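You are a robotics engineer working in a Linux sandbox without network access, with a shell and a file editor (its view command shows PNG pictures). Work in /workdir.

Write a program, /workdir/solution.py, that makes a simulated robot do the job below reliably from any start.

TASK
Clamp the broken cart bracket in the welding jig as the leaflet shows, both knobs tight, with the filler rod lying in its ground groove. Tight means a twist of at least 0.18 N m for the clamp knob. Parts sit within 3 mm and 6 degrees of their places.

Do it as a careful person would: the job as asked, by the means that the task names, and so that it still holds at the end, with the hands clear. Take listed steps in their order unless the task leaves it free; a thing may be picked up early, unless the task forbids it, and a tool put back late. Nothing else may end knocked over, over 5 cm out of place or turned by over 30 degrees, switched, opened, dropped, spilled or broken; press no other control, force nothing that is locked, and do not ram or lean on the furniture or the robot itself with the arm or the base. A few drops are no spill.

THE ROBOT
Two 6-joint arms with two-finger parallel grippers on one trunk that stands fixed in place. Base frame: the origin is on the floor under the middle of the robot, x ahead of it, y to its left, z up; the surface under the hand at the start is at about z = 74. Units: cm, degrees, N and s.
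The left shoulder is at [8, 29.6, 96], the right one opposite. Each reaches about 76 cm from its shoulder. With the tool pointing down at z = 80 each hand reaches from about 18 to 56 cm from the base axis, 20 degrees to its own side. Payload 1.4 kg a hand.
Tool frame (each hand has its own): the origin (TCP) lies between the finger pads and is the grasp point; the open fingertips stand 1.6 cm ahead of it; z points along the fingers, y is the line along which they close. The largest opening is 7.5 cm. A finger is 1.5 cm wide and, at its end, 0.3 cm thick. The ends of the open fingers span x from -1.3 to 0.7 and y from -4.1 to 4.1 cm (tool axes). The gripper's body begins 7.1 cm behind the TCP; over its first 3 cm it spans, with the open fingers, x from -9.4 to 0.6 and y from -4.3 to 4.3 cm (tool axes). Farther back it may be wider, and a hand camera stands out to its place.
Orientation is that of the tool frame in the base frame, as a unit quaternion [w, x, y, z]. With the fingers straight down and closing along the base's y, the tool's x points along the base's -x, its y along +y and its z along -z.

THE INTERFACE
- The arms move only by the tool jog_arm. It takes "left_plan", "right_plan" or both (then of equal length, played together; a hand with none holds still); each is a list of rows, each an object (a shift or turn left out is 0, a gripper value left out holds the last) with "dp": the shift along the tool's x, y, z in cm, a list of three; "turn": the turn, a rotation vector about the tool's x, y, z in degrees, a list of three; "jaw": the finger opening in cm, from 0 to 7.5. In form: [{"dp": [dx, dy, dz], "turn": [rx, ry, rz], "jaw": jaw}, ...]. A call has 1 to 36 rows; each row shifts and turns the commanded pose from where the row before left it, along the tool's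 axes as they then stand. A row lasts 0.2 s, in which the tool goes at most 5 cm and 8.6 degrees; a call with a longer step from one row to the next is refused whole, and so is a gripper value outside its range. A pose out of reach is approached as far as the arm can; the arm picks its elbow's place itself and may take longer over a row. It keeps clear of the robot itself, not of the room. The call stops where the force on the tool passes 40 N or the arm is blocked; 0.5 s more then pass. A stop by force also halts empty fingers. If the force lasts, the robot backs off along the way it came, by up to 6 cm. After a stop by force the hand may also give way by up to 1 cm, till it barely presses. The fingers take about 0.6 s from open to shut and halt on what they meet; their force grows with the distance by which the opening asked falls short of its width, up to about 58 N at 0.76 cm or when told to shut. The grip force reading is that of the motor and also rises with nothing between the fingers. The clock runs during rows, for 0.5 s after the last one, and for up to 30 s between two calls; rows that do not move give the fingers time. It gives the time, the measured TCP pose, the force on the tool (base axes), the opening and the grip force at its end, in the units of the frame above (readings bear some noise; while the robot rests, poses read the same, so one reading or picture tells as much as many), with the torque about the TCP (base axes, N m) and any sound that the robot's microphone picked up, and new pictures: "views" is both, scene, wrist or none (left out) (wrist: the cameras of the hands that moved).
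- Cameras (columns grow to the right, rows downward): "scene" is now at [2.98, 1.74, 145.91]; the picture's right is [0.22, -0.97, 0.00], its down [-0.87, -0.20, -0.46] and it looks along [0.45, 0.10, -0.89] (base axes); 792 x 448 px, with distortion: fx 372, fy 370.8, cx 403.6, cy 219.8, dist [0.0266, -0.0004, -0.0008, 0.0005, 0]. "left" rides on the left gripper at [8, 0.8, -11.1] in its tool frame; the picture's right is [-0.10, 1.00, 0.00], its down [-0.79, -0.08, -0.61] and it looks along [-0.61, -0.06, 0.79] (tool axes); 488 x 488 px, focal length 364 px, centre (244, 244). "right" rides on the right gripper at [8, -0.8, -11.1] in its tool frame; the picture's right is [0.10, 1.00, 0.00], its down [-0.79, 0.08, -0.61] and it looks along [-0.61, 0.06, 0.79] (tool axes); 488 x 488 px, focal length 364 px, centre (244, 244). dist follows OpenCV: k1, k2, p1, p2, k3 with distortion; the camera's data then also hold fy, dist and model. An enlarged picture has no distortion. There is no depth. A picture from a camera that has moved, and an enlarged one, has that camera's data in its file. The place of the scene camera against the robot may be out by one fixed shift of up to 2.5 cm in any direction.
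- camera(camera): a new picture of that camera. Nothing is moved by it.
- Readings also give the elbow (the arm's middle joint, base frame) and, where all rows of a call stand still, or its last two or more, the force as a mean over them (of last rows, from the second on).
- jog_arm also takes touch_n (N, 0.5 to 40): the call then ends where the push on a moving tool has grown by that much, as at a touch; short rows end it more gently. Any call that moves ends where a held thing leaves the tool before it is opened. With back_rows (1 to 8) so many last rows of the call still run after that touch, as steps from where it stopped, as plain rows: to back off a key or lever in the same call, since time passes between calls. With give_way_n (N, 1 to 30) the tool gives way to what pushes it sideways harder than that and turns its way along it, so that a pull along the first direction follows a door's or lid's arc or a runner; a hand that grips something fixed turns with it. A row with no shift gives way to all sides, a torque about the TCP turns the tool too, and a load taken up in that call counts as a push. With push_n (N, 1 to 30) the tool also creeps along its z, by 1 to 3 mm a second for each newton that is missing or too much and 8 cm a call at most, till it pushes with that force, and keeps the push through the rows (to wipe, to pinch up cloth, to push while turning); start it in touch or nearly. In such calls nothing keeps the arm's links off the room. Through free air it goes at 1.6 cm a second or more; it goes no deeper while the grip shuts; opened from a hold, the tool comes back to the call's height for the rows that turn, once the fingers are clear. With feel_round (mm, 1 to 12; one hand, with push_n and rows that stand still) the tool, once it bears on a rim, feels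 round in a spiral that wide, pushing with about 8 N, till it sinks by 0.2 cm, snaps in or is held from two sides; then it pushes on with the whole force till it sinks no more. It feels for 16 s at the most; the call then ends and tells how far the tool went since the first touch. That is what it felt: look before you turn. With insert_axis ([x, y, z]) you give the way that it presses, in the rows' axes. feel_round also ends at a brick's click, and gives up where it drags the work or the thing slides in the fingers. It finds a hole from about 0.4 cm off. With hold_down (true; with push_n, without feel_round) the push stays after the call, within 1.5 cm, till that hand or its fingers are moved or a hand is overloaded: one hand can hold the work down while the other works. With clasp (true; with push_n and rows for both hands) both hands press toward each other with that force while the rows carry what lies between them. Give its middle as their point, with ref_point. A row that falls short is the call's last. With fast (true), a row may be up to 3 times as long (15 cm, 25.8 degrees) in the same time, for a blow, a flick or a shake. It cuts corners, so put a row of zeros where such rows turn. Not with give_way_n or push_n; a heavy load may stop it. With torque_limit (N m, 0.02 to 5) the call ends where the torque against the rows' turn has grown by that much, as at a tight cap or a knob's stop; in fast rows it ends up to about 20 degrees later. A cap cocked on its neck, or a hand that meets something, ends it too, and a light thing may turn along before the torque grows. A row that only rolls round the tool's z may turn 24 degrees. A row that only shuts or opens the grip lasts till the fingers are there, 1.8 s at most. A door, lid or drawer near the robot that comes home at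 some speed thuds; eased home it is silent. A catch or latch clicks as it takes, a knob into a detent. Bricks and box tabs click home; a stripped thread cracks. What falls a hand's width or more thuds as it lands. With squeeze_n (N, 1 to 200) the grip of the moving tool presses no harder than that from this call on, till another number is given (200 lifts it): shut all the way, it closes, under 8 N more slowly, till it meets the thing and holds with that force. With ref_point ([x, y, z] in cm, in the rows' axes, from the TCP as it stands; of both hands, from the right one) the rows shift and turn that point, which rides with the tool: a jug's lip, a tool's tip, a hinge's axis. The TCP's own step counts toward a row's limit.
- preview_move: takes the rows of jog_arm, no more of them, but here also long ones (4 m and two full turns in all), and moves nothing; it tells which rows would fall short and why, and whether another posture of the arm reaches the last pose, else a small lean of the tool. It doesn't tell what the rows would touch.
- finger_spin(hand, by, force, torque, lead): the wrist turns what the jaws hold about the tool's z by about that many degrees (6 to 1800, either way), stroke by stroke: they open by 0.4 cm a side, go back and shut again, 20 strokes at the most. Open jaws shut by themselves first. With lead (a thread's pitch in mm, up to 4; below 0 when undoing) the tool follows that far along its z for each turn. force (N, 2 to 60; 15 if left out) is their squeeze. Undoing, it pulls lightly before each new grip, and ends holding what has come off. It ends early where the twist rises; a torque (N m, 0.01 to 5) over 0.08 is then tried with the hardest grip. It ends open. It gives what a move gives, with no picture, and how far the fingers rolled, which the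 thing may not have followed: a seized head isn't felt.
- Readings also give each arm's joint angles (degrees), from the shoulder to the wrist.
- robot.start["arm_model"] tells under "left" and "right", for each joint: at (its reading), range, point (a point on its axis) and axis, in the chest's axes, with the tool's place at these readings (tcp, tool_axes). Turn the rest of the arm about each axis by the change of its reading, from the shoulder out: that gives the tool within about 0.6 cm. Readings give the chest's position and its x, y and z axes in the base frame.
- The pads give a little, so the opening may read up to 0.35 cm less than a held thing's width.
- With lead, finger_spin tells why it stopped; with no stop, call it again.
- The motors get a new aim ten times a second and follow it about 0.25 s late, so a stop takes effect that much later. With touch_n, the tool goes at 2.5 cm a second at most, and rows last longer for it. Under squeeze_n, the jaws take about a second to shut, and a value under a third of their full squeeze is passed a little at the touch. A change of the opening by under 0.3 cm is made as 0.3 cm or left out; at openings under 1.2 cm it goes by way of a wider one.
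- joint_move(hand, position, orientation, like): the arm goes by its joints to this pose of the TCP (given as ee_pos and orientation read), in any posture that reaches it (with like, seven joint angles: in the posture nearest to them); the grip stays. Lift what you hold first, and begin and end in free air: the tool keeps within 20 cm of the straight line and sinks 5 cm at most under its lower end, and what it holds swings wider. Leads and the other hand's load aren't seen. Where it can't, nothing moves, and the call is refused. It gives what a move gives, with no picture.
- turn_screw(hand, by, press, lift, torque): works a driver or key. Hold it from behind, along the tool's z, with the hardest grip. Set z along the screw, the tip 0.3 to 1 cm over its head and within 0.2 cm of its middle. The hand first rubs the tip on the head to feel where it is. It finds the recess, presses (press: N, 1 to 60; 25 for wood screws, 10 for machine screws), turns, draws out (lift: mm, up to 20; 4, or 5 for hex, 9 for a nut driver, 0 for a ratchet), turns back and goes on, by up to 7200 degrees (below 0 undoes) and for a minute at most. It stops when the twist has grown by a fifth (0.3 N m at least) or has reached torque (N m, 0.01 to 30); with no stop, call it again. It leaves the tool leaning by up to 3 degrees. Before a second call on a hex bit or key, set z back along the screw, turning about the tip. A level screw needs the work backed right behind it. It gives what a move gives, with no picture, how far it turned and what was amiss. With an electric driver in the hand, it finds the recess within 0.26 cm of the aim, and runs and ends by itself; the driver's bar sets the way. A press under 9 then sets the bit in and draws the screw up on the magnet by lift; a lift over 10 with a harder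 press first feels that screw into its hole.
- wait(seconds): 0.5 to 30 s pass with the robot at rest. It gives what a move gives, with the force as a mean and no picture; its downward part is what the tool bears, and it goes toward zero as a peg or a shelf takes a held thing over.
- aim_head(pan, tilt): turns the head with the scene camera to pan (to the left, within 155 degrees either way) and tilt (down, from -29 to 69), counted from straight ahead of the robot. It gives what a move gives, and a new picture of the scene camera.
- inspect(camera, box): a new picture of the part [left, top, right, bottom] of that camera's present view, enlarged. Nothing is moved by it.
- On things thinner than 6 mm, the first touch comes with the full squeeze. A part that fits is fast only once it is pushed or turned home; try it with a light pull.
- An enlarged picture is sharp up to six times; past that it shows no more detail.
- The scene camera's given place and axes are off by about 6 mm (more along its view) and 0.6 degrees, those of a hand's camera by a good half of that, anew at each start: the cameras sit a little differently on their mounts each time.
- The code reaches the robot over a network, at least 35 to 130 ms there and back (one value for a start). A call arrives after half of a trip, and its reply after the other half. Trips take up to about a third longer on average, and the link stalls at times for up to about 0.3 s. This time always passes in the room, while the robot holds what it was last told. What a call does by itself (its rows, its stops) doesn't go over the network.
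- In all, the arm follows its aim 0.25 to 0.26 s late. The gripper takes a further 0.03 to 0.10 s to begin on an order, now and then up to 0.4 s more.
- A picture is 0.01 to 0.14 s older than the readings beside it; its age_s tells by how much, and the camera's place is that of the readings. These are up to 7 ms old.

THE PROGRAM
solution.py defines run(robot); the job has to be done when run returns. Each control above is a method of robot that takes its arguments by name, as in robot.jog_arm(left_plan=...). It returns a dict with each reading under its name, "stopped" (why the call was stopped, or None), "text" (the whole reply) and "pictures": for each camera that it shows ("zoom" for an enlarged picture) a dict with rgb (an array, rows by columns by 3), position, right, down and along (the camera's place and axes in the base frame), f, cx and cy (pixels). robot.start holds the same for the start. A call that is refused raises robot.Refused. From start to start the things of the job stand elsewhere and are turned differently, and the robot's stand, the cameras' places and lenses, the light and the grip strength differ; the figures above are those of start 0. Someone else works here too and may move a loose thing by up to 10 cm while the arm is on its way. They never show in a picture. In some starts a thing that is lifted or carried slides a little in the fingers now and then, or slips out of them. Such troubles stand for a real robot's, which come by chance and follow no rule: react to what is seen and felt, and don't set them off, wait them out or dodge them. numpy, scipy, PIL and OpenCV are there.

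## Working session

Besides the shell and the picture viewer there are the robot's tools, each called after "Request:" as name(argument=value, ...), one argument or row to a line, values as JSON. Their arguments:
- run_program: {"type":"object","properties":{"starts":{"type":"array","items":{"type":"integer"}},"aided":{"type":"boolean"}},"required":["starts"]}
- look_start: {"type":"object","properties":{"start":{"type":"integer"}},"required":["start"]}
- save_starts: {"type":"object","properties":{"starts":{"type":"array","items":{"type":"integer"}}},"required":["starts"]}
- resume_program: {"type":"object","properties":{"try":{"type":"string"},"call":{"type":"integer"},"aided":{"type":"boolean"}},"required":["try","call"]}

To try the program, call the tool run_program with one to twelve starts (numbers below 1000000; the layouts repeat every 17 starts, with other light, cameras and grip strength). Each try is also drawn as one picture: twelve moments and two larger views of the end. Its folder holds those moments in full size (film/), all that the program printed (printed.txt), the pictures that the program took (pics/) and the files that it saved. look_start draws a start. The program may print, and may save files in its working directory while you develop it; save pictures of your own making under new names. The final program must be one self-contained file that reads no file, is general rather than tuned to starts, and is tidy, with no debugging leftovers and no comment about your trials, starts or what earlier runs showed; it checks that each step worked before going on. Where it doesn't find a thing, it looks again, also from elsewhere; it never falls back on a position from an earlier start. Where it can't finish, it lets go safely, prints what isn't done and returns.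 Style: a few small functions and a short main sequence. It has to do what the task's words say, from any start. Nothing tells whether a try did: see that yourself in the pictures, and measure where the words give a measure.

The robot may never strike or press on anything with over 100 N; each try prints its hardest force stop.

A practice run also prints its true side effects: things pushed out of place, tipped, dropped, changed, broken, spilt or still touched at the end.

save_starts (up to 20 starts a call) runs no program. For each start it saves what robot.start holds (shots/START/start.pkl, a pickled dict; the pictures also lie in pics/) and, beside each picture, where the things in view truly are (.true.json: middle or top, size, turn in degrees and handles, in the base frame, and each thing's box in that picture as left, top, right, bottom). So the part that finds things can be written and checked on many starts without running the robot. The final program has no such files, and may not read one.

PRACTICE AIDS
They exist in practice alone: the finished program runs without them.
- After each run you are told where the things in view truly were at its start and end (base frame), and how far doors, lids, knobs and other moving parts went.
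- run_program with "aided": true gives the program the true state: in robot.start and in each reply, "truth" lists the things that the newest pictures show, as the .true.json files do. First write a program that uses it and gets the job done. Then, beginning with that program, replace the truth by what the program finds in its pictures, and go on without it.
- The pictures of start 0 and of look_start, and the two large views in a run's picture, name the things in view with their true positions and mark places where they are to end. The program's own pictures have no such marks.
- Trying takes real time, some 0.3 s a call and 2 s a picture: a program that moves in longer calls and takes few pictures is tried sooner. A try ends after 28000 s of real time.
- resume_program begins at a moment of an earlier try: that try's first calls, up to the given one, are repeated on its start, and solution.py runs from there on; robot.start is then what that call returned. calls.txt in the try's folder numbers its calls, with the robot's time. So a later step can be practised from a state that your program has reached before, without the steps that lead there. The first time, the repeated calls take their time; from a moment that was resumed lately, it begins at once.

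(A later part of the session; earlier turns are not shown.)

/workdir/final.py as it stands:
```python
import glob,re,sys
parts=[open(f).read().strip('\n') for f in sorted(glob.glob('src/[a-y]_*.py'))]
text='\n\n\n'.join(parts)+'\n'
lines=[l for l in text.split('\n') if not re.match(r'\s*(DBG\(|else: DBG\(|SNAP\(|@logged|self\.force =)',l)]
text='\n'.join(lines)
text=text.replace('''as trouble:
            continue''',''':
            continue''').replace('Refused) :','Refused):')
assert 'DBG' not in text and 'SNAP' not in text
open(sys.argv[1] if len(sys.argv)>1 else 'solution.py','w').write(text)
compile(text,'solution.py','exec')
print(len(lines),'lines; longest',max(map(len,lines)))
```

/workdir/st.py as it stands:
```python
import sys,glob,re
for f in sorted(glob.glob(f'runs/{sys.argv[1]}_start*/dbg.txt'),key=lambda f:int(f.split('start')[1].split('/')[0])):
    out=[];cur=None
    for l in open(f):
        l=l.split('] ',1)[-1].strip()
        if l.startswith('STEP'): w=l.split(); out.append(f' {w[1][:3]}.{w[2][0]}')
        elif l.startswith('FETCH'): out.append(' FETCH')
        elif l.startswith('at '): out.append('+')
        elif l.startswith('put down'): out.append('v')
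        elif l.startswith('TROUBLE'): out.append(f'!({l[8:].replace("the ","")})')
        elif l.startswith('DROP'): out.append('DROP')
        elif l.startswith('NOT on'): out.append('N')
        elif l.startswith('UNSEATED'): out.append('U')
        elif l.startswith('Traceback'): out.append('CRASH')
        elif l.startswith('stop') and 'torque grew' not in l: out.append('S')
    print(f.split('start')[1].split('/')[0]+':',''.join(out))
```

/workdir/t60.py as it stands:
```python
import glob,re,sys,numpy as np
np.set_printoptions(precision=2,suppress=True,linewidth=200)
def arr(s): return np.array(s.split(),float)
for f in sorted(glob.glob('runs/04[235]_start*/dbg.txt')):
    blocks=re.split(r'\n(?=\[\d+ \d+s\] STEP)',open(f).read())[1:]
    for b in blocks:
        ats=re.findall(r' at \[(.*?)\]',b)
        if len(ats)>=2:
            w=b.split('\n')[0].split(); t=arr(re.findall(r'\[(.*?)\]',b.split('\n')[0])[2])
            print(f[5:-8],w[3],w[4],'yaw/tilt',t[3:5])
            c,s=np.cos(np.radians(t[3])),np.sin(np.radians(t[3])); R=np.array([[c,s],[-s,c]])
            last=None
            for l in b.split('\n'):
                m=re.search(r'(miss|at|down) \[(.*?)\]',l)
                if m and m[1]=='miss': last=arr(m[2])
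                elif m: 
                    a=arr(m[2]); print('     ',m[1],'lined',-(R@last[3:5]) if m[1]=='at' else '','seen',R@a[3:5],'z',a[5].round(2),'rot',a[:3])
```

Request:
run_program(
  starts=[286,299,302,303,309,278],
)

```text
start 286: the program ran to its end; ended at 997 s after 684 calls; force stops 0; side effects: none; picture: runs/046_start286/film.png
truly, at the start (base frame, cm): backing block middle [58.1, 13.4, 75.0], turned -37.0 degrees; heel bar middle [57.2, -38.7, 75.4], turned 91.0 degrees; locating pin middle [54.4, 22.3, 77.2], turned -101.0 degrees; round bracket half middle [39.9, 11.9, 75.0], turned 130.0 degrees; square bracket half middle [50.8, -28.1, 75.0], turned -105.0 degrees; clamp strap middle [44.5, 23.2, 74.5], turned -145.0 degrees; clamp strap middle [32.9, 25.4, 74.5], turned -29.0 degrees; filler rod middle [35.8, -12.9, 75.6], turned -59.0 degrees; clamp knob middle [46.6, -42.8, 75.1], turned 67.0 degrees; clamp knob middle [31.2, -35.7, 75.1], turned 71.0 degrees; rod rest middle [35.8, -12.9, 74.8], turned -59.0 degrees; pin block middle [54.8, 24.4, 75.1], turned -101.0 degrees
truly, at the end (base frame, cm): backing block middle [47.5, -8.0, 75.4], turned -90.0 degrees; heel bar middle [53.3, -8.1, 77.0], turned -90.0 degrees; locating pin middle [47.5, -16.5, 77.1], turned 90.0 degrees; locating pin middle [47.5, 0.5, 77.1], turned 90.0 degrees; round bracket half middle [47.5, -2.6, 77.4], turned -90.0 degrees; square bracket half middle [47.5, -13.5, 77.4], turned -90.0 degrees; clamp strap middle [50.4, -3.8, 78.9], turned -90.0 degrees; clamp strap middle [50.4, -12.2, 78.9], turned -90.0 degrees; filler rod middle [47.4, -8.0, 78.3], turned -90.0 degrees; clamp knob middle [50.8, -12.2, 80.5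], turned 9.0 degrees; clamp knob middle [50.8, -3.8, 80.5], turned -7.0 degrees; rod rest middle [35.8, -12.9, 74.8], turned -59.0 degrees; drink holder middle [32.5, -58.8, 76.8], turned -90.0 degrees; console lid middle [41.5, -54.5, 75.2], turned -90.0 degrees
Done.

start 299: the program ran to its end; ended at 994 s after 671 calls; force stops 0; side effects: none; picture: runs/046_start299/film.png
truly, at the start (base frame, cm): backing block middle [31.6, 8.5, 75.0], turned 62.0 degrees; locating pin middle [55.8, 24.7, 77.2], turned -103.0 degrees; locating pin middle [54.8, 20.5, 77.2], turned -103.0 degrees; round bracket half middle [32.9, 24.5, 75.0], turned 105.0 degrees; square bracket half middle [53.7, -29.7, 75.0], turned 59.0 degrees; clamp strap middle [44.8, 41.3, 74.5], turned -96.0 degrees; clamp strap middle [53.7, 14.6, 74.5], turned -84.0 degrees; filler rod middle [35.3, -15.5, 75.6], turned -68.0 degrees; clamp knob middle [35.8, -7.6, 75.1], turned 141.0 degrees; clamp knob middle [42.8, -33.2, 75.1], turned -99.0 degrees; rod rest middle [35.3, -15.5, 74.8], turned -68.0 degrees; pin block middle [55.3, 22.6, 75.1], turned -103.0 degrees
truly, at the end (base frame, cm): backing block middle [47.4, -3.0, 75.4], turned -90.0 degrees; heel bar middle [53.3, -3.1, 77.0], turned -90.0 degrees; locating pin middle [47.5, -11.5, 77.1], turned 89.0 degrees; locating pin middle [47.5, 5.5, 77.1], turned 90.0 degrees; round bracket half middle [47.6, 2.5, 77.4], turned -89.0 degrees; square bracket half middle [47.6, -8.4, 77.4], turned -90.0 degrees; clamp strap middle [50.4, 1.2, 78.9], turned -91.0 degrees; clamp strap middle [50.4, -7.2, 78.9], turned -91.0 degrees; filler rod middle [47.4, -2.9, 78.3], turned -90.0 degrees; clamp knob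 middle [50.8, 1.2, 80.5], turned 10.0 degrees; clamp knob middle [50.6, -7.2, 80.5], turned 148.0 degrees; rod rest middle [35.3, -15.5, 74.8], turned -68.0 degrees; drink holder middle [32.5, -53.8, 76.8], turned -90.0 degrees; console lid middle [41.5, -49.5, 75.2], turned -90.0 degrees; ball cup middle [49.5, -45.5, 75.1], turned -90.0 degrees
Done.

start 302: the program ran to its end; ended at 1331 s after 907 calls; force stops 0; side effects: none; picture: runs/046_start302/film.png
truly, at the start (base frame, cm): backing block middle [36.0, 11.5, 75.0], turned -6.0 degrees; heel bar middle [55.7, -26.8, 75.4], turned 36.0 degrees; locating pin middle [64.2, 24.6, 77.2], turned -91.0 degrees; locating pin middle [64.1, 20.2, 77.2], turned -91.0 degrees; round bracket half middle [52.8, 35.6, 75.0], turned 85.0 degrees; square bracket half middle [41.9, -22.7, 75.0], turned 15.0 degrees; clamp strap middle [46.4, 23.4, 74.5], turned 26.0 degrees; clamp strap middle [37.3, 21.3, 74.5], turned -59.0 degrees; filler rod middle [42.3, -12.5, 75.6], turned -54.0 degrees; clamp knob middle [75.7, -21.7, 75.1], turned 129.0 degrees; clamp knob middle [39.7, 2.4, 75.1], turned -84.0 degrees; drink holder middle [37.5, -48.8, 76.8], turned -90.0 degrees; console lid middle [46.5, -44.5, 75.2], turned -90.0 degrees; stem cap middle [36.5, -60.5, 74.7], turned -90.0 degrees; ball cup middle [54.5, -40.5, 75.1], turned -90.0 degrees; ball cup middle [54.5, -47.1, 75.1], turned -90.0 degrees
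truly, at the end (base frame, cm): backing block middle [52.5, 1.9, 75.4], turned 90.0 degrees; heel bar middle [58.3, 2.0, 77.0], turned -90.0 degrees; locating pin middle [52.5, -6.5, 77.1], turned -90.0 degrees; locating pin middle [52.5, 10.5, 77.1], turned 160.0 degrees; round bracket half middle [52.5, 7.5, 77.4], turned -90.0 degrees; square bracket half middle [52.5, -3.4, 77.4], turned -90.0 degrees; clamp strap middle [55.4, -2.2, 78.9], turned -91.0 degrees; clamp strap middle [55.4, 6.2, 78.9], turned -91.0 degrees; filler rod middle [52.5, 2.1, 78.3], turned -90.0 degrees; clamp knob middle [55.8, -2.2, 80.5], turned -10.0 degrees; clamp knob middle [55.6, 6.2, 80.5], turned 150.0 degrees; drink holder middle [37.5, -48.8, 76.8], turned -90.0 degrees; console lid middle [46.5, -44.5, 75.2], turned -90.0 degrees; rod rest middle [42.3, -12.4, 74.8], turned -54.0 degrees
Done.

start 303: the program ran to its end; ended at 1001 s after 681 calls; force stops 0; side effects: none; picture: runs/046_start303/film.png
truly, at the start (base frame, cm): backing block middle [58.1, 13.4, 75.0], turned -37.0 degrees; heel bar middle [57.2, -38.7, 75.4], turned 91.0 degrees; locating pin middle [54.4, 22.3, 77.2], turned -101.0 degrees; round bracket half middle [39.9, 11.9, 75.0], turned 130.0 degrees; square bracket half middle [50.8, -28.1, 75.0], turned -105.0 degrees; clamp strap middle [44.5, 23.2, 74.5], turned -145.0 degrees; clamp strap middle [32.9, 25.4, 74.5], turned -29.0 degrees; filler rod middle [35.8, -12.9, 75.6], turned -59.0 degrees; clamp knob middle [46.6, -42.8, 75.1], turned 67.0 degrees; clamp knob middle [31.2, -35.7, 75.1], turned 71.0 degrees; rod rest middle [35.8, -12.9, 74.8], turned -59.0 degrees; pin block middle [54.8, 24.4, 75.1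], turned -101.0 degrees
truly, at the end (base frame, cm): backing block middle [47.5, -8.0, 75.4], turned -90.0 degrees; heel bar middle [53.3, -8.0, 77.0], turned -90.0 degrees; locating pin middle [47.5, -16.6, 77.1], turned 90.0 degrees; locating pin middle [47.6, 0.5, 77.1], turned 90.0 degrees; round bracket half middle [47.6, -2.5, 77.4], turned -90.0 degrees; square bracket half middle [47.6, -13.6, 77.4], turned -90.0 degrees; clamp strap middle [50.4, -3.8, 78.9], turned -90.0 degrees; clamp strap middle [50.4, -12.2, 78.9], turned -90.0 degrees; filler rod middle [47.6, -8.0, 78.2], turned -90.0 degrees; clamp knob middle [50.7, -3.9, 80.5], turned -72.0 degrees; clamp knob middle [50.7, -12.3, 80.5], turned -62.0 degrees; rod rest middle [35.8, -12.9, 74.8], turned -59.0 degrees; drink holder middle [32.5, -58.8, 76.8], turned -90.0 degrees; console lid middle [41.5, -54.5, 75.2], turned -90.0 degrees
Done.

start 309: the program ran to its end; ended at 1092 s after 785 calls; force stops 0; side effects: none; picture: runs/046_start309/film.png
truly, at the start (base frame, cm): backing block middle [28.0, 4.4, 75.0], turned -136.0 degrees; heel bar middle [56.5, -40.3, 75.4], turned 148.0 degrees; locating pin middle [52.2, 13.6, 77.2], turned -98.0 degrees; locating pin middle [51.6, 9.2, 77.2], turned -98.0 degrees; round bracket half middle [43.4, 25.3, 75.0], turned 110.0 degrees; square bracket half middle [41.1, -31.0, 75.0], turned -55.0 degrees; clamp strap middle [31.8, 26.7, 74.5], turned -150.0 degrees; clamp strap middle [35.5, 2.0, 74.5], turned -175.0 degrees; filler rod middle [30.4, -16.0, 75.6], turned -84.0 degrees; clamp knob middle [53.7, -4.7, 75.1], turned 156.0 degrees; clamp knob middle [21.1, -21.0, 75.1], turned 58.0 degrees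; rod rest middle [30.4, -16.0, 74.8], turned -84.0 degrees; pin block middle [51.9, 11.4, 75.1], turned -98.0 degrees
truly, at the end (base frame, cm): backing block middle [42.5, -8.1, 75.4], turned 90.0 degrees; heel bar middle [48.3, -8.0, 77.0], turned -90.0 degrees; locating pin middle [42.5, -16.5, 77.1], turned 6.0 degrees; locating pin middle [42.5, 0.5, 77.1], turned 90.0 degrees; round bracket half middle [42.6, -2.6, 77.4], turned -90.0 degrees; square bracket half middle [42.5, -13.4, 77.4], turned -90.0 degrees; clamp strap middle [45.4, -3.8, 78.9], turned -91.0 degrees; clamp strap middle [45.4, -12.2, 78.9], turned -91.0 degrees; filler rod middle [42.5, -8.0, 78.3], turned -90.0 degrees; clamp knob middle [45.7, -3.7, 80.5], turned 64.0 degrees; clamp knob middle [45.7, -12.3, 80.5], turned -70.0 degrees; rod rest middle [30.4, -16.0, 74.8], turned -84.0 degrees; drink holder middle [27.5, -58.8, 76.8], turned -90.0 degrees; console lid middle [36.5, -54.5, 75.2], turned -90.0 degrees; ball cup middle [44.5, -50.5, 75.1], turned -90.0 degrees
Done.

start 278: the program ran to its end; ended at 1013 s after 672 calls; force stops 0; side effects: none; picture: runs/046_start278/film.png
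truly, at the start (base frame, cm): backing block middle [39.9, 23.0, 75.0], turned -91.0 degrees; heel bar middle [55.5, -23.6, 75.4], turned 105.0 degrees; locating pin middle [51.7, 16.1, 77.2], turned -104.0 degrees; locating pin middle [50.6, 11.8, 77.2], turned -104.0 degrees; round bracket half middle [52.1, 38.1, 75.0], turned -153.0 degrees; square bracket half middle [45.1, -40.6, 75.0], turned 52.0 degrees; clamp strap middle [55.5, 1.6, 74.5], turned 85.0 degrees; clamp strap middle [32.2, 7.4, 74.5], turned 5.0 degrees; filler rod middle [29.1, -24.7, 75.6], turned -126.0 degrees; clamp knob middle [27.7, -2.8, 75.1], turned -72.0 degrees; clamp knob middle [55.7, -6.6, 75.1], turned 178.0 degrees; rod rest middle [29.1, -24.7, 74.8], turned -126.0 degrees; pin block middle [51.2, 14.0, 75.1], turned -104.0 degrees
truly, at the end (base frame, cm): backing block middle [42.5, -8.0, 75.4], turned -90.0 degrees; heel bar middle [48.3, -8.0, 77.0], turned -90.0 degrees; locating pin middle [42.5, -16.5, 77.1], turned 90.0 degrees; locating pin middle [42.5, 0.5, 77.1], turned 90.0 degrees; round bracket half middle [42.5, -2.5, 77.4], turned -90.0 degrees; square bracket half middle [42.6, -13.4, 77.4], turned -90.0 degrees; clamp strap middle [45.4, -12.2, 78.9], turned -91.0 degrees; clamp strap middle [45.4, -3.8, 78.9], turned -91.0 degrees; filler rod middle [42.5, -7.9, 78.3], turned -90.0 degrees; clamp knob middle [45.6, -3.9, 80.5], turned -160.0 degrees; clamp knob middle [45.7, -12.1, 80.5], turned 79.0 degrees; rod rest middle [29.1, -24.7, 74.8], turned -126.0 degrees; drink holder middle [27.5, -58.8, 76.8], turned -90.0 degrees; console lid middle [36.5, -54.5, 75.2], turned -90.0 degrees; ball cup middle [44.5, -50.5, 75.1], turned -90.0 degrees
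Done.
```

```bash
cd /workdir; python3 st.py 046; python3 st.py 045 | grep -E "^(299|302|303|309)"; python3 st.py 043 | grep -E "^(278|286)"; sed -i 's/04\[235\]/046/' t60.py; python3 t60.py
```

```text
278:  blo.l+ pin.l+ pin.l+ hee.r+ rou.lv rou.r+ squ.r+ str.r+ str.lv str.r+ kno.r+ kno.r+ rod.r+
286:  blo.l+ pin.l++ pin.l+ hee.r+ rou.l+ squ.r+ str.l+ str.r+ kno.r+ kno.r+ rod.r+
299:  blo.r+ pin.l++ pin.l+ hee.rv hee.r+ rou.l+ squ.r+ str.l+ str.l++ kno.r+ kno.r+ rod.r+
302:  blo.lSDROP!(a part slipped out of fingers) blo.l+ pin.l++ pin.lSDROP!(a part slipped out of fingers) pin.lv pin.l+ hee.rv hee.l+ rou.l+ squ.r+ str.l+ str.l!(strap is not where it was) str.lv str.r++ kno.l+ pus.r kno.rv kno.r+ rod.r+
303:  blo.l+ pin.l++ pin.l+ hee.r+ rou.l+ squ.r+ str.l+ str.r++ kno.rv kno.r+ kno.r+ rod.r+
309:  blo.r+ pin.lv pin.r+ pin.l+ hee.r+ rou.l+ squ.r!(square is not where it was) squ.r+ str.l+ pus.l str.l++ kno.r+ kno.rv kno.r+ rod.r+
299:  blo.r+ pin.l+++ pin.l+ hee.rv hee.r+ rou.l+ squ.r+ str.l+ str.l+++ kno.r!(knob is not where it was) kno.l+ kno.r+ rod.r+
302:  blo.l+ pin.lv pin.r+ pin.lv pin.l+ hee.rv hee.l+ rou.l+ squ.r+ str.l+ str.lv str.r++ kno.l++ pus.r kno.rv kno.r+ rod.r+
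303:  blo.l+ pin.l+++!(pin does not go in)v pin.r+ pin.l+ hee.r+ rou.l+ squ.r+ str.l+ str.r++ kno.r+ kno.r+ rod.r+
309:  blo.r+ pin.lv pin.r+ pin.l+ hee.r+ rou.l+ squ.r+ str.l+ pus.l str.l+++ kno.r+ kno.rv kno.r+ rod.r+
278:  blo.l+ pin.l+ pin.l+ hee.r+ rou.lv rou.r+ squ.r+ str.r+++ str.lv str.r+ kno.r+ kno.r+ rod.r+
286:  blo.l+ pin.l++ pin.l+ hee.r+ rou.l+ squ.r+ str.l!(strap is not where it was) str.l+ str.lv str.r+ kno.r+ kno.r+ rod.r+
046_start286 pin left yaw/tilt [-89.54  45.  ]
      at lined [-0.13 -0.18] seen [0.01 0.09] z -0.0 rot [-0.33 -0.23 -0.08]
      at lined [-0.01 -0.01] seen [-0.03 -0.05] z -0.4 rot [-0.5  -0.24 -0.1 ]
      down lined  seen [-0.09 -0.02] z 0.06 rot [-0.9   0.01 -0.01]
046_start299 pin left yaw/tilt [-89.74  45.  ]
      at lined [0.03 0.03] seen [0.04 0.03] z -0.01 rot [-0.56  0.36  0.38]
      at lined [ 0.03 -0.09] seen [-0.07 -0.03] z -0.52 rot [-0.23 -0.04 -0.16]
      down lined  seen [-0.11 -0.03] z 0.09 rot [-0.5   0.   -0.41]
046_start299 strap left yaw/tilt [ 0.26 40.  ]
      at lined [0.01 0.03] seen [-0.06 -0.1 ] z -0.22 rot [-0.4  -0.31 -0.05]
      at lined [0.02 0.08] seen [ 0.05 -0.08] z -0.3 rot [ 0.    0.14 -0.05]
      down lined  seen [-0.05 -0.05] z 0.02 rot [ 0.21 -0.44 -0.05]
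046_start302 pin left yaw/tilt [-15.1  40. ]
      at lined [0.08 0.01] seen [ 0.07 -0.01] z -0.06 rot [-0.22 -0.46 -0.54]
      at lined [ 0.01 -0.06] seen [ 0.06 -0.03] z -0.69 rot [-0.06  0.03 -0.21]
      down lined  seen [-0.03 -0.02] z 0.08 rot [ 0.05  0.08 -0.23]
046_start302 strap right yaw/tilt [-0.1 40. ]
      at lined [0.07 0.05] seen [0.16 0.09] z -0.21 rot [-0.53 -0.37 -0.88]
      at lined [ 0.05 -0.01] seen [ 0.24 -0.04] z -0.33 rot [-0.3  -0.24 -0.78]
      down lined  seen [ 0.27 -0.03] z -0.09 rot [0.4  0.79 0.09]
046_start303 pin left yaw/tilt [-89.97  45.  ]
      at lined [ 0.05 -0.02] seen [-0.03 -0.02] z -0.08 rot [-0.18  0.58  0.05]
      at lined [-0.03 -0.04] seen [0.03 0.01] z -0.47 rot [-0.09 -0.29  0.11]
      down lined  seen [-0.04  0.01] z 0.06 rot [-0.31  0.16  0.1 ]
046_start303 strap right yaw/tilt [ 0.03 40.  ]
      at lined [-0.   -0.01] seen [ 0.11 -0.03] z -0.17 rot [ 0.14  0.01 -0.14]
      at lined [ 0.07 -0.03] seen [ 0.14 -0.05] z -0.9 rot [0.23 0.55 0.24]
      down lined  seen [0.06 0.02] z 0.01 rot [0.3  0.79 0.81]
046_start309 strap left yaw/tilt [ 0.12 40.  ]
      at lined [ 0.02 -0.02] seen [ 0.06 -0.09] z -0.17 rot [-0.55 -0.41 -0.19]
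      at lined [ 0.04 -0.05] seen [-0.   -0.01] z -0.27 rot [-0.17 -0.14 -0.39]
      down lined  seen [-0.09  0.01] z -0.03 rot [ 0.13  1.46 -0.55]
```

```bash
cd /workdir; cp -r src old/src_run046; python3 final.py; grep -nE "DBG|SNAP|logged|open\(|pickle|truth" solution.py; tail -22 solution.py
```

```text
1769 lines; longest 120
    move = bring_in(bench, kind, goal, entry)
    if kind == "knob":
        tighten(bench, move.arm, move.thing, move.grasp)
        withdraw(bench, move.arm)
    move.thing.placed, move.thing.pose = True, flat(*(bench.jig @ goal)[:3, 3], heading(move.thing.pose))


def run(robot):
    bench, steps = Bench(robot), list(STEPS)
    try:
        for arm in bench.arms:
            arm.move(arm.home, rest=4)
        bench.find_jig()
        for arm in bench.arms:
            calibrate(bench, arm)
        while steps:
            carry_out(bench, *steps[0])
            steps.pop(0)
        print("Done.")
    except (Trouble, robot.Refused) as trouble:
        clear_hands(bench)
        print(f"Not done ({trouble}):", ", ".join(kind for kind, _, _ in steps))
```

Request:
run_program(
  starts=[1003,1004,1005,1006,1007,1008,1009,1010,1011,1012,1013,1014],
)

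```text
start 1003: the program ran to its end; ended at 974 s after 663 calls; force stops 0; side effects: none; picture: runs/047_start1003/film.png
truly, at the start (base frame, cm): backing block middle [31.6, 0.7, 75.0], turned 177.0 degrees; heel bar middle [41.0, -15.5, 75.4], turned -175.0 degrees; locating pin middle [37.3, 23.4, 77.2], turned -73.0 degrees; locating pin middle [38.6, 19.2, 77.2], turned -73.0 degrees; round bracket half middle [57.0, 23.2, 75.0], turned 96.0 degrees; square bracket half middle [63.1, -30.6, 75.0], turned -112.0 degrees; clamp strap middle [37.5, 41.2, 74.5], turned 102.0 degrees; clamp strap middle [24.4, 6.3, 74.5], turned -57.0 degrees; filler rod middle [39.8, -21.3, 75.6], turned -73.0 degrees; clamp knob middle [37.0, -29.0, 75.1], turned 79.0 degrees; clamp knob middle [56.5, -7.3, 75.1], turned -80.0 degrees; drink holder middle [27.5, -48.8, 76.8], turned -90.0 degrees; console lid middle [36.5, -44.5, 75.2], turned -90.0 degrees; pin block middle [37.9, 21.3, 75.1], turned -73.0 degrees; ball cup middle [44.5, -40.5, 75.1], turned -90.0 degrees; ball cup middle [44.5, -47.1, 75.1], turned -90.0 degrees
truly, at the end (base frame, cm): backing block middle [42.6, 1.9, 75.4], turned -90.0 degrees; heel bar middle [48.3, 2.0, 77.0], turned -90.0 degrees; locating pin middle [42.5, -6.5, 77.1], turned -90.0 degrees; locating pin middle [42.5, 10.5, 77.1], turned -90.0 degrees; round bracket half middle [42.5, 7.3, 77.4], turned -90.0 degrees; square bracket half middle [42.6, -3.6, 77.4], turned -90.0 degrees; clamp strap middle [45.4, 6.1, 78.9], turned -90.0 degrees; clamp strap middle [45.4, -2.3, 78.9], turned -90.0 degrees; filler rod middle [42.4, 1.9, 78.3], turned -90.0 degrees; clamp knob middle [45.8, 6.2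, 80.5], turned 8.0 degrees; clamp knob middle [45.6, -2.1, 80.5], turned 134.0 degrees; drink holder middle [27.5, -48.8, 76.8], turned -90.0 degrees; pin block middle [37.9, 21.3, 75.1], turned -73.0 degrees; console lid middle [36.5, -44.5, 75.2], turned -90.0 degrees; rod rest middle [39.8, -21.3, 74.8], turned -73.0 degrees; ball cup middle [44.5, -40.5, 75.1], turned -90.0 degrees
Done.

start 1004: the program ran to its end; ended at 959 s after 628 calls; force stops 0; side effects: none; picture: runs/047_start1004/film.png
truly, at the start (base frame, cm): backing block middle [34.5, 41.8, 75.0], turned -57.0 degrees; heel bar middle [52.0, -17.2, 75.4], turned -43.0 degrees; locating pin middle [56.5, 28.5, 77.2], turned -111.0 degrees; locating pin middle [54.9, 24.4, 77.2], turned -111.0 degrees; round bracket half middle [32.9, 23.3, 75.0], turned 16.0 degrees; square bracket half middle [59.5, 2.6, 75.0], turned -96.0 degrees; clamp strap middle [59.5, 39.5, 74.5], turned -69.0 degrees; clamp strap middle [47.7, 44.7, 74.5], turned -135.0 degrees; filler rod middle [36.2, -10.2, 75.6], turned -77.0 degrees; clamp knob middle [30.1, 10.0, 75.1], turned 69.0 degrees; clamp knob middle [40.2, -18.6, 75.1], turned -177.0 degrees; rod rest middle [36.2, -10.2, 74.8], turned -77.0 degrees; pin block middle [55.7, 26.4, 75.1], turned -111.0 degrees
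truly, at the end (base frame, cm): backing block middle [47.5, 7.0, 75.4], turned -90.0 degrees; heel bar middle [53.3, 7.0, 77.0], turned -90.0 degrees; locating pin middle [47.5, 15.4, 77.1], turned 90.0 degrees; locating pin middle [47.5, -1.5, 77.1], turned 90.0 degrees; round bracket half middle [47.4, 12.3, 77.4], turned -90.0 degrees; square bracket half middle [47.6, 1.5, 77.4], turned -91.0 degrees; clamp strap middle [50.4, 11.1, 78.9], turned -90.0 degrees; clamp strap middle [50.4, 2.8, 78.9], turned -90.0 degrees; filler rod middle [47.6, 6.9, 78.3], turned -90.0 degrees; clamp knob middle [50.8, 11.2, 80.5], turned 7.0 degrees; clamp knob middle [50.7, 2.9, 80.5], turned 76.0 degrees; drink holder middle [32.5, -43.8, 76.8], turned -90.0 degrees; console lid middle [41.5, -39.5, 75.2], turned -90.0 degrees; rod rest middle [36.2, -10.2, 74.8], turned -78.0 degrees; stem cap middle [31.5, -55.5, 74.7], turned -90.0 degrees; ball cup middle [49.5, -35.5, 75.1], turned -90.0 degrees
Done.

start 1005: the program ran to its end; ended at 1243 s after 787 calls; force stops 0; side effects: none; picture: runs/047_start1005/film.png
truly, at the start (base frame, cm): backing block middle [31.5, 19.5, 75.0], turned 156.0 degrees; heel bar middle [31.5, -31.7, 75.4], turned 99.0 degrees; locating pin middle [54.7, 28.1, 77.2], turned -105.0 degrees; locating pin middle [53.6, 23.9, 77.2], turned -105.0 degrees; round bracket half middle [33.5, 5.9, 75.0], turned -162.0 degrees; square bracket half middle [59.1, -25.6, 75.0], turned -135.0 degrees; clamp strap middle [36.7, 34.3, 74.5], turned 101.0 degrees; clamp strap middle [73.3, 22.4, 74.5], turned -75.0 degrees; filler rod middle [36.8, -13.9, 75.6], turned -93.0 degrees; clamp knob middle [41.6, -20.1,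 75.1], turned -123.0 degrees; clamp knob middle [30.7, -4.6, 75.1], turned -19.0 degrees; rod rest middle [36.8, -13.9, 74.8], turned -93.0 degrees; pin block middle [54.1, 26.0, 75.1], turned -105.0 degrees
truly, at the end (base frame, cm): backing block middle [47.4, -3.0, 75.4], turned 90.0 degrees; heel bar middle [53.3, -3.0, 77.0], turned -90.0 degrees; locating pin middle [47.5, -11.5, 77.1], turned 92.0 degrees; locating pin middle [47.5, 5.5, 77.1], turned 90.0 degrees; round bracket half middle [47.5, 2.5, 77.4], turned -90.0 degrees; square bracket half middle [47.6, -8.4, 77.4], turned -92.0 degrees; clamp strap middle [50.4, 1.2, 78.9], turned 90.0 degrees; clamp strap middle [50.4, -7.2, 78.9], turned -90.0 degrees; filler rod middle [47.5, -2.9, 78.3], turned -91.0 degrees; clamp knob middle [50.6, 1.3, 80.5], turned 140.0 degrees; clamp knob middle [50.6, -7.3, 80.5], turned -151.0 degrees; drink holder middle [32.5, -53.8, 76.8], turned -90.0 degrees; rod rest middle [36.8, -13.9, 74.8], turned -93.0 degrees; console lid middle [41.5, -49.5, 75.2], turned -90.0 degrees; ball cup middle [49.5, -45.5, 75.1], turned -90.0 degrees
Done.

start 1006: the program ran to its end; ended at 1048 s after 734 calls; force stops 0; side effects: none; picture: runs/047_start1006/film.png
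truly, at the start (base frame, cm): backing block middle [28.0, 4.4, 75.0], turned -136.0 degrees; heel bar middle [56.5, -40.3, 75.4], turned 148.0 degrees; locating pin middle [52.2, 13.6, 77.2], turned -98.0 degrees; locating pin middle [51.6, 9.2, 77.2], turned -98.0 degrees; round bracket half middle [43.4, 25.3, 75.0], turned 110.0 degrees; square bracket half middle [41.1, -31.0, 75.0], turned -55.0 degrees; clamp strap middle [31.8, 26.7, 74.5], turned -150.0 degrees; clamp strap middle [35.5, 2.0, 74.5], turned -175.0 degrees; filler rod middle [30.4, -16.0, 75.6], turned -84.0 degrees; clamp knob middle [53.7, -4.7, 75.1], turned 156.0 degrees; clamp knob middle [21.1, -21.0, 75.1], turned 58.0 degrees; drink holder middle [27.5, -58.8, 76.8], turned -90.0 degrees; console lid middle [36.5, -54.5, 75.2], turned -90.0 degrees; ball cup middle [44.5, -50.5, 75.1], turned -90.0 degrees; ball cup middle [44.5, -57.1, 75.1], turned -90.0 degrees; golf ball middle [52.5, -50.7, 77.0], turned -90.0 degrees
truly, at the end (base frame, cm): backing block middle [42.5, -8.0, 75.4], turned 90.0 degrees; heel bar middle [48.3, -8.0, 77.0], turned -90.0 degrees; locating pin middle [42.5, -16.5, 77.1], turned -169.0 degrees; locating pin middle [42.5, 0.5, 77.1], turned 90.0 degrees; round bracket half middle [42.5, -2.6, 77.4], turned -90.0 degrees; square bracket half middle [42.5, -13.4, 77.4], turned -90.0 degrees; clamp strap middle [45.4, -3.8, 78.9], turned -91.0 degrees; clamp strap middle [45.4, -12.2, 78.9], turned -91.0 degrees; filler rod middle [42.6, -8.0, 78.3], turned -90.0 degrees; clamp knob middle [45.7, -3.7, 80.5], turned 68.0 degrees; clamp knob middle [45.7, -12.3, 80.5], turned -68.0 degrees; rod rest middle [30.4, -16.0, 74.8], turned -84.0 degrees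; drink holder middle [27.5, -58.8, 76.8], turned -90.0 degrees; console lid middle [36.5, -54.5, 75.2], turned -90.0 degrees; ball cup middle [44.5, -50.5, 75.1], turned -90.0 degrees
Done.

start 1007: the program ran to its end; ended at 956 s after 642 calls; force stops 0; side effects: none; picture: runs/047_start1007/film.png
truly, at the start (base frame, cm): backing block middle [55.0, 4.5, 75.0], turned 25.0 degrees; heel bar middle [54.0, -21.5, 75.4], turned -29.0 degrees; locating pin middle [44.4, 18.8, 77.2], turned -71.0 degrees; locating pin middle [45.9, 14.6, 77.2], turned -71.0 degrees; round bracket half middle [30.9, 22.4, 75.0], turned -78.0 degrees; square bracket half middle [37.2, -33.4, 75.0], turned -15.0 degrees; clamp strap middle [28.7, 35.7, 74.5], turned 123.0 degrees; clamp strap middle [33.3, -1.0, 74.5], turned 19.0 degrees; filler rod middle [34.0, -21.1, 75.6], turned -64.0 degrees; clamp knob middle [43.0, -24.3, 75.1], turned -128.0 degrees; clamp knob middle [31.1, -9.6, 75.1], turned -7.0 degrees; pin block middle [45.2, 16.7, 75.1], turned -71.0 degrees; rod rest middle [34.0, -21.1, 74.8], turned -64.0 degrees
truly, at the end (base frame, cm): backing block middle [42.5, -3.0, 75.4], turned 90.0 degrees; heel bar middle [48.3, -3.0, 77.0], turned 90.0 degrees; locating pin middle [42.5, -11.4, 77.1], turned -90.0 degrees; locating pin middle [42.5, 5.5, 77.1], turned -90.0 degrees; round bracket half middle [42.5, 2.5, 77.4], turned -90.0 degrees; square bracket half middle [42.5, -8.4, 77.4], turned -90.0 degrees; clamp strap middle [45.3, -7.2, 78.9], turned -90.0 degrees; clamp strap middle [45.4, 1.2, 78.9], turned -90.0 degrees; filler rod middle [42.4, -2.9, 78.3], turned -90.0 degrees; clamp knob middle [45.6, 1.3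, 80.5], turned 154.0 degrees; clamp knob middle [45.6, -7.3, 80.5], turned -139.0 degrees; rod rest middle [34.0, -21.1, 74.8], turned -64.0 degrees; drink holder middle [27.5, -53.8, 76.8], turned -90.0 degrees; console lid middle [36.5, -49.5, 75.2], turned -90.0 degrees; ball cup middle [44.5, -45.5, 75.1], turned -90.0 degrees; pin block middle [45.1, 16.7, 75.1], turned -71.0 degrees
Done.

start 1008: the program ran to its end; ended at 1069 s after 722 calls; force stops 0; side effects: none; picture: runs/047_start1008/film.png
truly, at the start (base frame, cm): backing block middle [25.7, 26.8, 75.0], turned -3.0 degrees; heel bar middle [57.4, -0.5, 75.4], turned 73.0 degrees; locating pin middle [59.5, 37.1, 77.2], turned -77.0 degrees; locating pin middle [60.5, 32.8, 77.2], turned -77.0 degrees; round bracket half middle [55.4, 19.0, 75.0], turned -78.0 degrees; square bracket half middle [38.3, -21.2, 75.0], turned 45.0 degrees; clamp strap middle [38.1, 44.5, 74.5], turned -131.0 degrees; clamp strap middle [27.1, 37.2, 74.5], turned 117.0 degrees; filler rod middle [26.2, -12.9, 75.6], turned -122.0 degrees; clamp knob middle [48.3, -22.2, 75.1], turned 141.0 degrees; clamp knob middle [29.5, 6.1, 75.1], turned -144.0 degrees; drink holder middle [27.5, -43.8, 76.8], turned -90.0 degrees; console lid middle [36.5, -39.5, 75.2], turned -90.0 degrees; ball cup middle [44.5, -35.5, 75.1], turned -90.0 degrees; ball cup middle [44.5, -42.1, 75.1], turned -90.0 degrees; ball cup middle [44.5, -48.7, 75.1], turned -90.0 degrees
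truly, at the end (base frame, cm): backing block middle [42.5, 7.0, 75.4], turned 89.0 degrees; heel bar middle [48.3, 7.0, 77.0], turned 90.0 degrees; locating pin middle [42.6, -1.6, 77.1], turned -90.0 degrees; locating pin middle [42.5, 15.5, 77.1], turned -91.0 degrees; round bracket half middle [42.6, 12.5, 77.4], turned -90.0 degrees; square bracket half middle [42.6, 1.4, 77.4], turned -90.0 degrees; clamp strap middle [45.4, 2.7, 78.9], turned -89.0 degrees; clamp strap middle [45.4, 11.2, 78.9], turned -91.0 degrees; filler rod middle [42.6, 7.0, 78.2], turned -90.0 degrees; clamp knob middle [45.8, 2.8, 80.5], turned -3.0 degrees; clamp knob middle [45.6, 11.2, 80.5], turned 151.0 degrees; drink holder middle [27.5, -43.8, 76.8], turned -90.0 degrees; console lid middle [36.5, -39.5, 75.2], turned -90.0 degrees; rod rest middle [26.2, -12.9, 74.8], turned -122.0 degrees; ball cup middle [44.5, -35.5, 75.1], turned -90.0 degrees; stem cap middle [26.5, -55.5, 74.7], turned -90.0 degrees
Done.

start 1009: the program ran to its end; ended at 1025 s after 659 calls; force stops 0; side effects: none; picture: runs/047_start1009/film.png
truly, at the start (base frame, cm): backing block middle [39.9, 23.0, 75.0], turned -91.0 degrees; heel bar middle [55.5, -23.6, 75.4], turned 105.0 degrees; locating pin middle [51.7, 16.1, 77.2], turned -104.0 degrees; locating pin middle [50.6, 11.8, 77.2], turned -104.0 degrees; round bracket half middle [52.1, 38.1, 75.0], turned -153.0 degrees; square bracket half middle [45.1, -40.6, 75.0], turned 52.0 degrees; clamp strap middle [55.5, 1.6, 74.5], turned 85.0 degrees; clamp strap middle [32.2, 7.4, 74.5], turned 5.0 degrees; filler rod middle [29.1, -24.7, 75.6], turned -126.0 degrees; clamp knob middle [27.7, -2.8, 75.1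], turned -72.0 degrees; clamp knob middle [55.7, -6.6, 75.1], turned 178.0 degrees; rod rest middle [29.1, -24.7, 74.8], turned -126.0 degrees; pin block middle [51.2, 14.0, 75.1], turned -104.0 degrees; weld set-up leaflet middle [72.7, 2.3, 87.3], turned -86.0 degrees
truly, at the end (base frame, cm): backing block middle [42.5, -8.1, 75.4], turned -90.0 degrees; heel bar middle [48.3, -8.0, 77.0], turned -90.0 degrees; locating pin middle [42.5, -16.5, 77.1], turned 90.0 degrees; locating pin middle [42.5, 0.4, 77.1], turned 90.0 degrees; round bracket half middle [42.6, -2.7, 77.4], turned -90.0 degrees; square bracket half middle [42.4, -13.5, 77.4], turned -90.0 degrees; clamp strap middle [45.4, -12.3, 78.9], turned -90.0 degrees; clamp strap middle [45.4, -3.9, 78.9], turned -90.0 degrees; filler rod middle [42.6, -8.1, 78.3], turned -90.0 degrees; clamp knob middle [45.6, -3.8, 80.5], turned 152.0 degrees; clamp knob middle [45.7, -12.1, 80.5], turned 67.0 degrees; rod rest middle [29.1, -24.7, 74.8], turned -126.0 degrees; drink holder middle [27.5, -58.8, 76.8], turned -90.0 degrees; console lid middle [36.5, -54.5, 75.2], turned -90.0 degrees; ball cup middle [44.5, -50.5, 75.1], turned -90.0 degrees
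Done.

start 1010: the program ran to its end; ended at 1043 s after 724 calls; force stops 0; side effects: none; picture: runs/047_start1010/film.png
truly, at the start (base frame, cm): backing block middle [39.3, 11.4, 75.0], turned 173.0 degrees; heel bar middle [50.5, -29.6, 75.4], turned 6.0 degrees; locating pin middle [56.2, 33.6, 77.2], turned -91.0 degrees; locating pin middle [56.1, 29.2, 77.2], turned -91.0 degrees; round bracket half middle [45.9, 24.3, 75.0], turned -77.0 degrees; square bracket half middle [62.0, -28.0, 75.0], turned -95.0 degrees; clamp strap middle [34.4, 21.3, 74.5], turned -85.0 degrees; clamp strap middle [36.0, -6.4, 74.5], turned 53.0 degrees; filler rod middle [38.4, -15.8, 75.6], turned -113.0 degrees; clamp knob middle [32.0, 7.0, 75.1], turned -83.0 degrees; clamp knob middle [30.0, -13.4, 75.1], turned -164.0 degrees; rod rest middle [38.3, -15.8, 74.8], turned -113.0 degrees; pin block middle [56.1, 31.4, 75.1], turned -91.0 degrees
truly, at the end (base frame, cm): backing block middle [47.5, -3.0, 75.4], turned 90.0 degrees; heel bar middle [53.3, -3.0, 77.0], turned 90.0 degrees; locating pin middle [47.5, -11.5, 77.1], turned -82.0 degrees; locating pin middle [47.5, 5.5, 77.1], turned 90.0 degrees; round bracket half middle [47.4, 2.4, 77.4], turned -90.0 degrees; square bracket half middle [47.6, -8.5, 77.4], turned -90.0 degrees; clamp strap middle [50.4, 1.2, 78.9], turned -90.0 degrees; clamp strap middle [50.4, -7.2, 78.9], turned -90.0 degrees; filler rod middle [47.5, -3.0, 78.3], turned -90.0 degrees; clamp knob middle [50.6, 1.3, 80.5], turned 147.0 degrees; clamp knob middle [50.8, -7.1, 80.5], turned 60.0 degrees; drink holder middle [32.5, -53.8, 76.8], turned -90.0 degrees; rod rest middle [38.3, -15.8, 74.8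], turned -113.0 degrees; console lid middle [41.5, -49.5, 75.2], turned -90.0 degrees; ball cup middle [49.5, -45.5, 75.1], turned -90.0 degrees
Done.

start 1011: the program ran to its end; ended at 1054 s after 745 calls; force stops 0; side effects: none; picture: runs/047_start1011/film.png
truly, at the start (base frame, cm): backing block middle [60.4, 22.3, 75.0], turned 121.0 degrees; heel bar middle [63.8, -17.6, 75.4], turned -94.0 degrees; locating pin middle [53.4, 35.9, 77.2], turned -90.0 degrees; locating pin middle [53.4, 31.5, 77.2], turned -90.0 degrees; round bracket half middle [40.8, 30.0, 75.0], turned 165.0 degrees; square bracket half middle [61.7, -2.9, 75.0], turned -62.0 degrees; clamp strap middle [31.6, 44.6, 74.5], turned 85.0 degrees; clamp strap middle [51.6, 47.0, 74.5], turned 111.0 degrees; filler rod middle [37.1, -18.0, 75.6], turned -52.0 degrees; clamp knob middle [62.9, -33.2, 75.1], turned -101.0 degrees; clamp knob middle [47.6, -19.6, 75.1], turned -123.0 degrees; drink holder middle [32.5, -48.8, 76.8], turned -90.0 degrees; console lid middle [41.5, -44.5, 75.2], turned -90.0 degrees; ball cup middle [49.5, -40.5, 75.1], turned -90.0 degrees; ball cup middle [49.5, -47.1, 75.1], turned -90.0 degrees; stem cap middle [31.5, -60.5, 74.7], turned -90.0 degrees
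truly, at the end (base frame, cm): backing block middle [47.6, 2.0, 75.4], turned 90.0 degrees; heel bar middle [53.3, 2.0, 77.0], turned 90.0 degrees; locating pin middle [47.5, 10.5, 77.1], turned -90.0 degrees; locating pin middle [47.5, -6.6, 77.1], turned -90.0 degrees; round bracket half middle [47.5, 7.4, 77.4], turned -90.0 degrees; square bracket half middle [47.6, -3.6, 77.4], turned -90.0 degrees; clamp strap middle [50.4, 6.2, 78.9], turned -89.0 degrees; clamp strap middle [50.4, -2.3, 78.9], turned -89.0 degrees; filler rod middle [47.7, 1.9, 78.2], turned -90.0 degrees; clamp knob middle [50.6, -2.1, 80.5], turned 141.0 degrees; clamp knob middle [50.6, 6.2, 80.5], turned 147.0 degrees; drink holder middle [32.5, -48.8, 76.8], turned -90.0 degrees; rod rest middle [36.9, -17.9, 74.8], turned -52.0 degrees; console lid middle [41.5, -44.5, 75.2], turned -90.0 degrees; ball cup middle [49.5, -40.5, 75.1], turned -90.0 degrees; pin block middle [53.2, 33.7, 75.1], turned -90.0 degrees
Done.

start 1012: the program ran to its end; ended at 1008 s after 662 calls; force stops 0; side effects: none; picture: runs/047_start1012/film.png
truly, at the start (base frame, cm): backing block middle [54.7, -2.6, 75.0], turned 31.0 degrees; heel bar middle [52.5, -41.4, 75.4], turned -21.0 degrees; locating pin middle [42.8, 17.4, 77.2], turned -66.0 degrees; locating pin middle [44.6, 13.4, 77.2], turned -66.0 degrees; round bracket half middle [33.6, 24.2, 75.0], turned -3.0 degrees; square bracket half middle [28.9, -36.1, 75.0], turned 160.0 degrees; clamp strap middle [64.3, 17.1, 74.5], turned -14.0 degrees; clamp strap middle [28.9, 13.4, 74.5], turned -153.0 degrees; filler rod middle [40.3, -32.9, 75.6], turned -59.0 degrees; clamp knob middle [26.2, -15.9,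 75.1], turned 27.0 degrees; clamp knob middle [45.4, -26.2, 75.1], turned -98.0 degrees; pin block middle [43.7, 15.4, 75.1], turned -66.0 degrees; rod rest middle [40.3, -32.9, 74.8], turned -59.0 degrees; ball cup middle [44.5, -50.5, 75.1], turned -90.0 degrees
truly, at the end (base frame, cm): backing block middle [42.5, -8.0, 75.4], turned 89.0 degrees; heel bar middle [48.3, -8.0, 77.0], turned 90.0 degrees; locating pin middle [42.5, 0.5, 77.1], turned -90.0 degrees; locating pin middle [42.5, -16.6, 77.1], turned -89.0 degrees; round bracket half middle [42.5, -2.7, 77.4], turned -90.0 degrees; square bracket half middle [42.6, -13.6, 77.4], turned -90.0 degrees; clamp strap middle [45.4, -12.3, 78.9], turned -90.0 degrees; clamp strap middle [45.4, -3.9, 78.9], turned -90.0 degrees; filler rod middle [42.5, -8.1, 78.2], turned -90.0 degrees; clamp knob middle [45.7, -12.3, 80.5], turned -75.0 degrees; clamp knob middle [45.6, -3.8, 80.5], turned 148.0 degrees; rod rest middle [40.3, -32.9, 74.8], turned -59.0 degrees; pin block middle [43.4, 15.5, 75.1], turned -67.0 degrees; drink holder middle [27.5, -58.8, 76.8], turned -90.0 degrees; console lid middle [36.5, -54.5, 75.2], turned -90.0 degrees; ball cup middle [44.5, -50.5, 75.1], turned -90.0 degrees
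Done.

start 1013: the program ran to its end; ended at 1147 s after 765 calls; force stops 0; side effects: none; picture: runs/047_start1013/film.png
truly, at the start (base frame, cm): backing block middle [31.6, 8.5, 75.0], turned 62.0 degrees; heel bar middle [68.2, -35.8, 75.4], turned 81.0 degrees; locating pin middle [55.8, 24.8, 77.2], turned -103.0 degrees; locating pin middle [54.8, 20.5, 77.2], turned -103.0 degrees; round bracket half middle [32.9, 24.5, 75.0], turned 105.0 degrees; square bracket half middle [53.7, -29.6, 75.0], turned 59.0 degrees; clamp strap middle [44.8, 41.4, 74.5], turned -96.0 degrees; clamp strap middle [53.7, 14.7, 74.5], turned -84.0 degrees; filler rod middle [35.3, -15.5, 75.6], turned -68.0 degrees; clamp knob middle [35.8, -7.6, 75.1], turned 141.0 degrees; clamp knob middle [42.8, -33.2, 75.1], turned -99.0 degrees; drink holder middle [32.5, -53.8, 76.8], turned -90.0 degrees; console lid middle [41.5, -49.5, 75.2], turned -90.0 degrees; pin block middle [55.3, 22.6, 75.1], turned -103.0 degrees; ball cup middle [49.5, -45.5, 75.1], turned -90.0 degrees; ball cup middle [49.5, -52.1, 75.1], turned -90.0 degrees
truly, at the end (base frame, cm): backing block middle [47.5, -3.0, 75.4], turned -90.0 degrees; heel bar middle [53.3, -3.0, 77.0], turned -91.0 degrees; locating pin middle [47.5, 5.5, 77.1], turned 90.0 degrees; locating pin middle [47.5, -11.5, 77.1], turned 133.0 degrees; round bracket half middle [47.5, 2.4, 77.4], turned -90.0 degrees; square bracket half middle [47.5, -8.4, 77.4], turned -90.0 degrees; clamp strap middle [50.4, 1.2, 78.9], turned -90.0 degrees; clamp strap middle [50.4, -7.3, 78.9], turned -90.0 degrees; filler rod middle [47.5, -3.0, 78.3], turned -90.0 degrees; clamp knob middle [50.7, 1.3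, 80.5], turned 81.0 degrees; clamp knob middle [50.6, -7.1, 80.5], turned 144.0 degrees; rod rest middle [35.3, -15.4, 74.8], turned -68.0 degrees; drink holder middle [32.5, -53.8, 76.8], turned -90.0 degrees; console lid middle [41.5, -49.5, 75.2], turned -90.0 degrees; ball cup middle [49.5, -45.5, 75.1], turned -90.0 degrees
Done.

start 1014: the program ran to its end; ended at 970 s after 643 calls; force stops 0; side effects: none; picture: runs/047_start1014/film.png
truly, at the start (base frame, cm): backing block middle [56.1, 3.5, 75.0], turned 56.0 degrees; heel bar middle [27.4, 9.0, 75.4], turned 59.0 degrees; round bracket half middle [31.6, 32.8, 75.0], turned -129.0 degrees; square bracket half middle [30.0, -25.2, 75.0], turned -112.0 degrees; clamp strap middle [35.0, 12.7, 74.5], turned 9.0 degrees; clamp strap middle [47.0, 25.8, 74.5], turned -53.0 degrees; filler rod middle [34.7, -9.5, 75.6], turned -64.0 degrees; clamp knob middle [24.8, -15.5, 75.1], turned -101.0 degrees; clamp knob middle [53.0, -19.9, 75.1], turned -7.0 degrees; rod rest middle [34.7, -9.5, 74.8], turned -64.0 degrees; pin block middle [58.1, 40.3, 75.1], turned -113.0 degrees; ball cup middle [44.5, -35.5, 75.1], turned -90.0 degrees
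truly, at the end (base frame, cm): backing block middle [42.5, 7.0, 75.4], turned 90.0 degrees; heel bar middle [48.3, 7.0, 77.0], turned 90.0 degrees; locating pin middle [42.5, 15.5, 77.1], turned 90.0 degrees; locating pin middle [42.5, -1.5, 77.1], turned 90.0 degrees; round bracket half middle [42.6, 12.5, 77.4], turned -90.0 degrees; square bracket half middle [42.5, 1.6, 77.4], turned -90.0 degrees; clamp strap middle [45.4, 2.8, 78.9], turned -91.0 degrees; clamp strap middle [45.4, 11.2, 78.9], turned -91.0 degrees; filler rod middle [42.5, 7.1, 78.3], turned -90.0 degrees; clamp knob middle [45.6, 11.3, 80.5], turned 144.0 degrees; clamp knob middle [45.6, 2.7, 80.5], turned -146.0 degrees; drink holder middle [27.5, -43.8, 76.8], turned -90.0 degrees; console lid middle [36.5, -39.5, 75.2], turned -90.0 degrees; ball cup middle [44.5, -35.5, 75.1], turned -90.0 degrees; ball cup middle [44.5, -42.1, 75.1], turned -90.0 degrees; stem cap middle [26.5, -55.5, 74.7], turned -90.0 degrees
Done.
```

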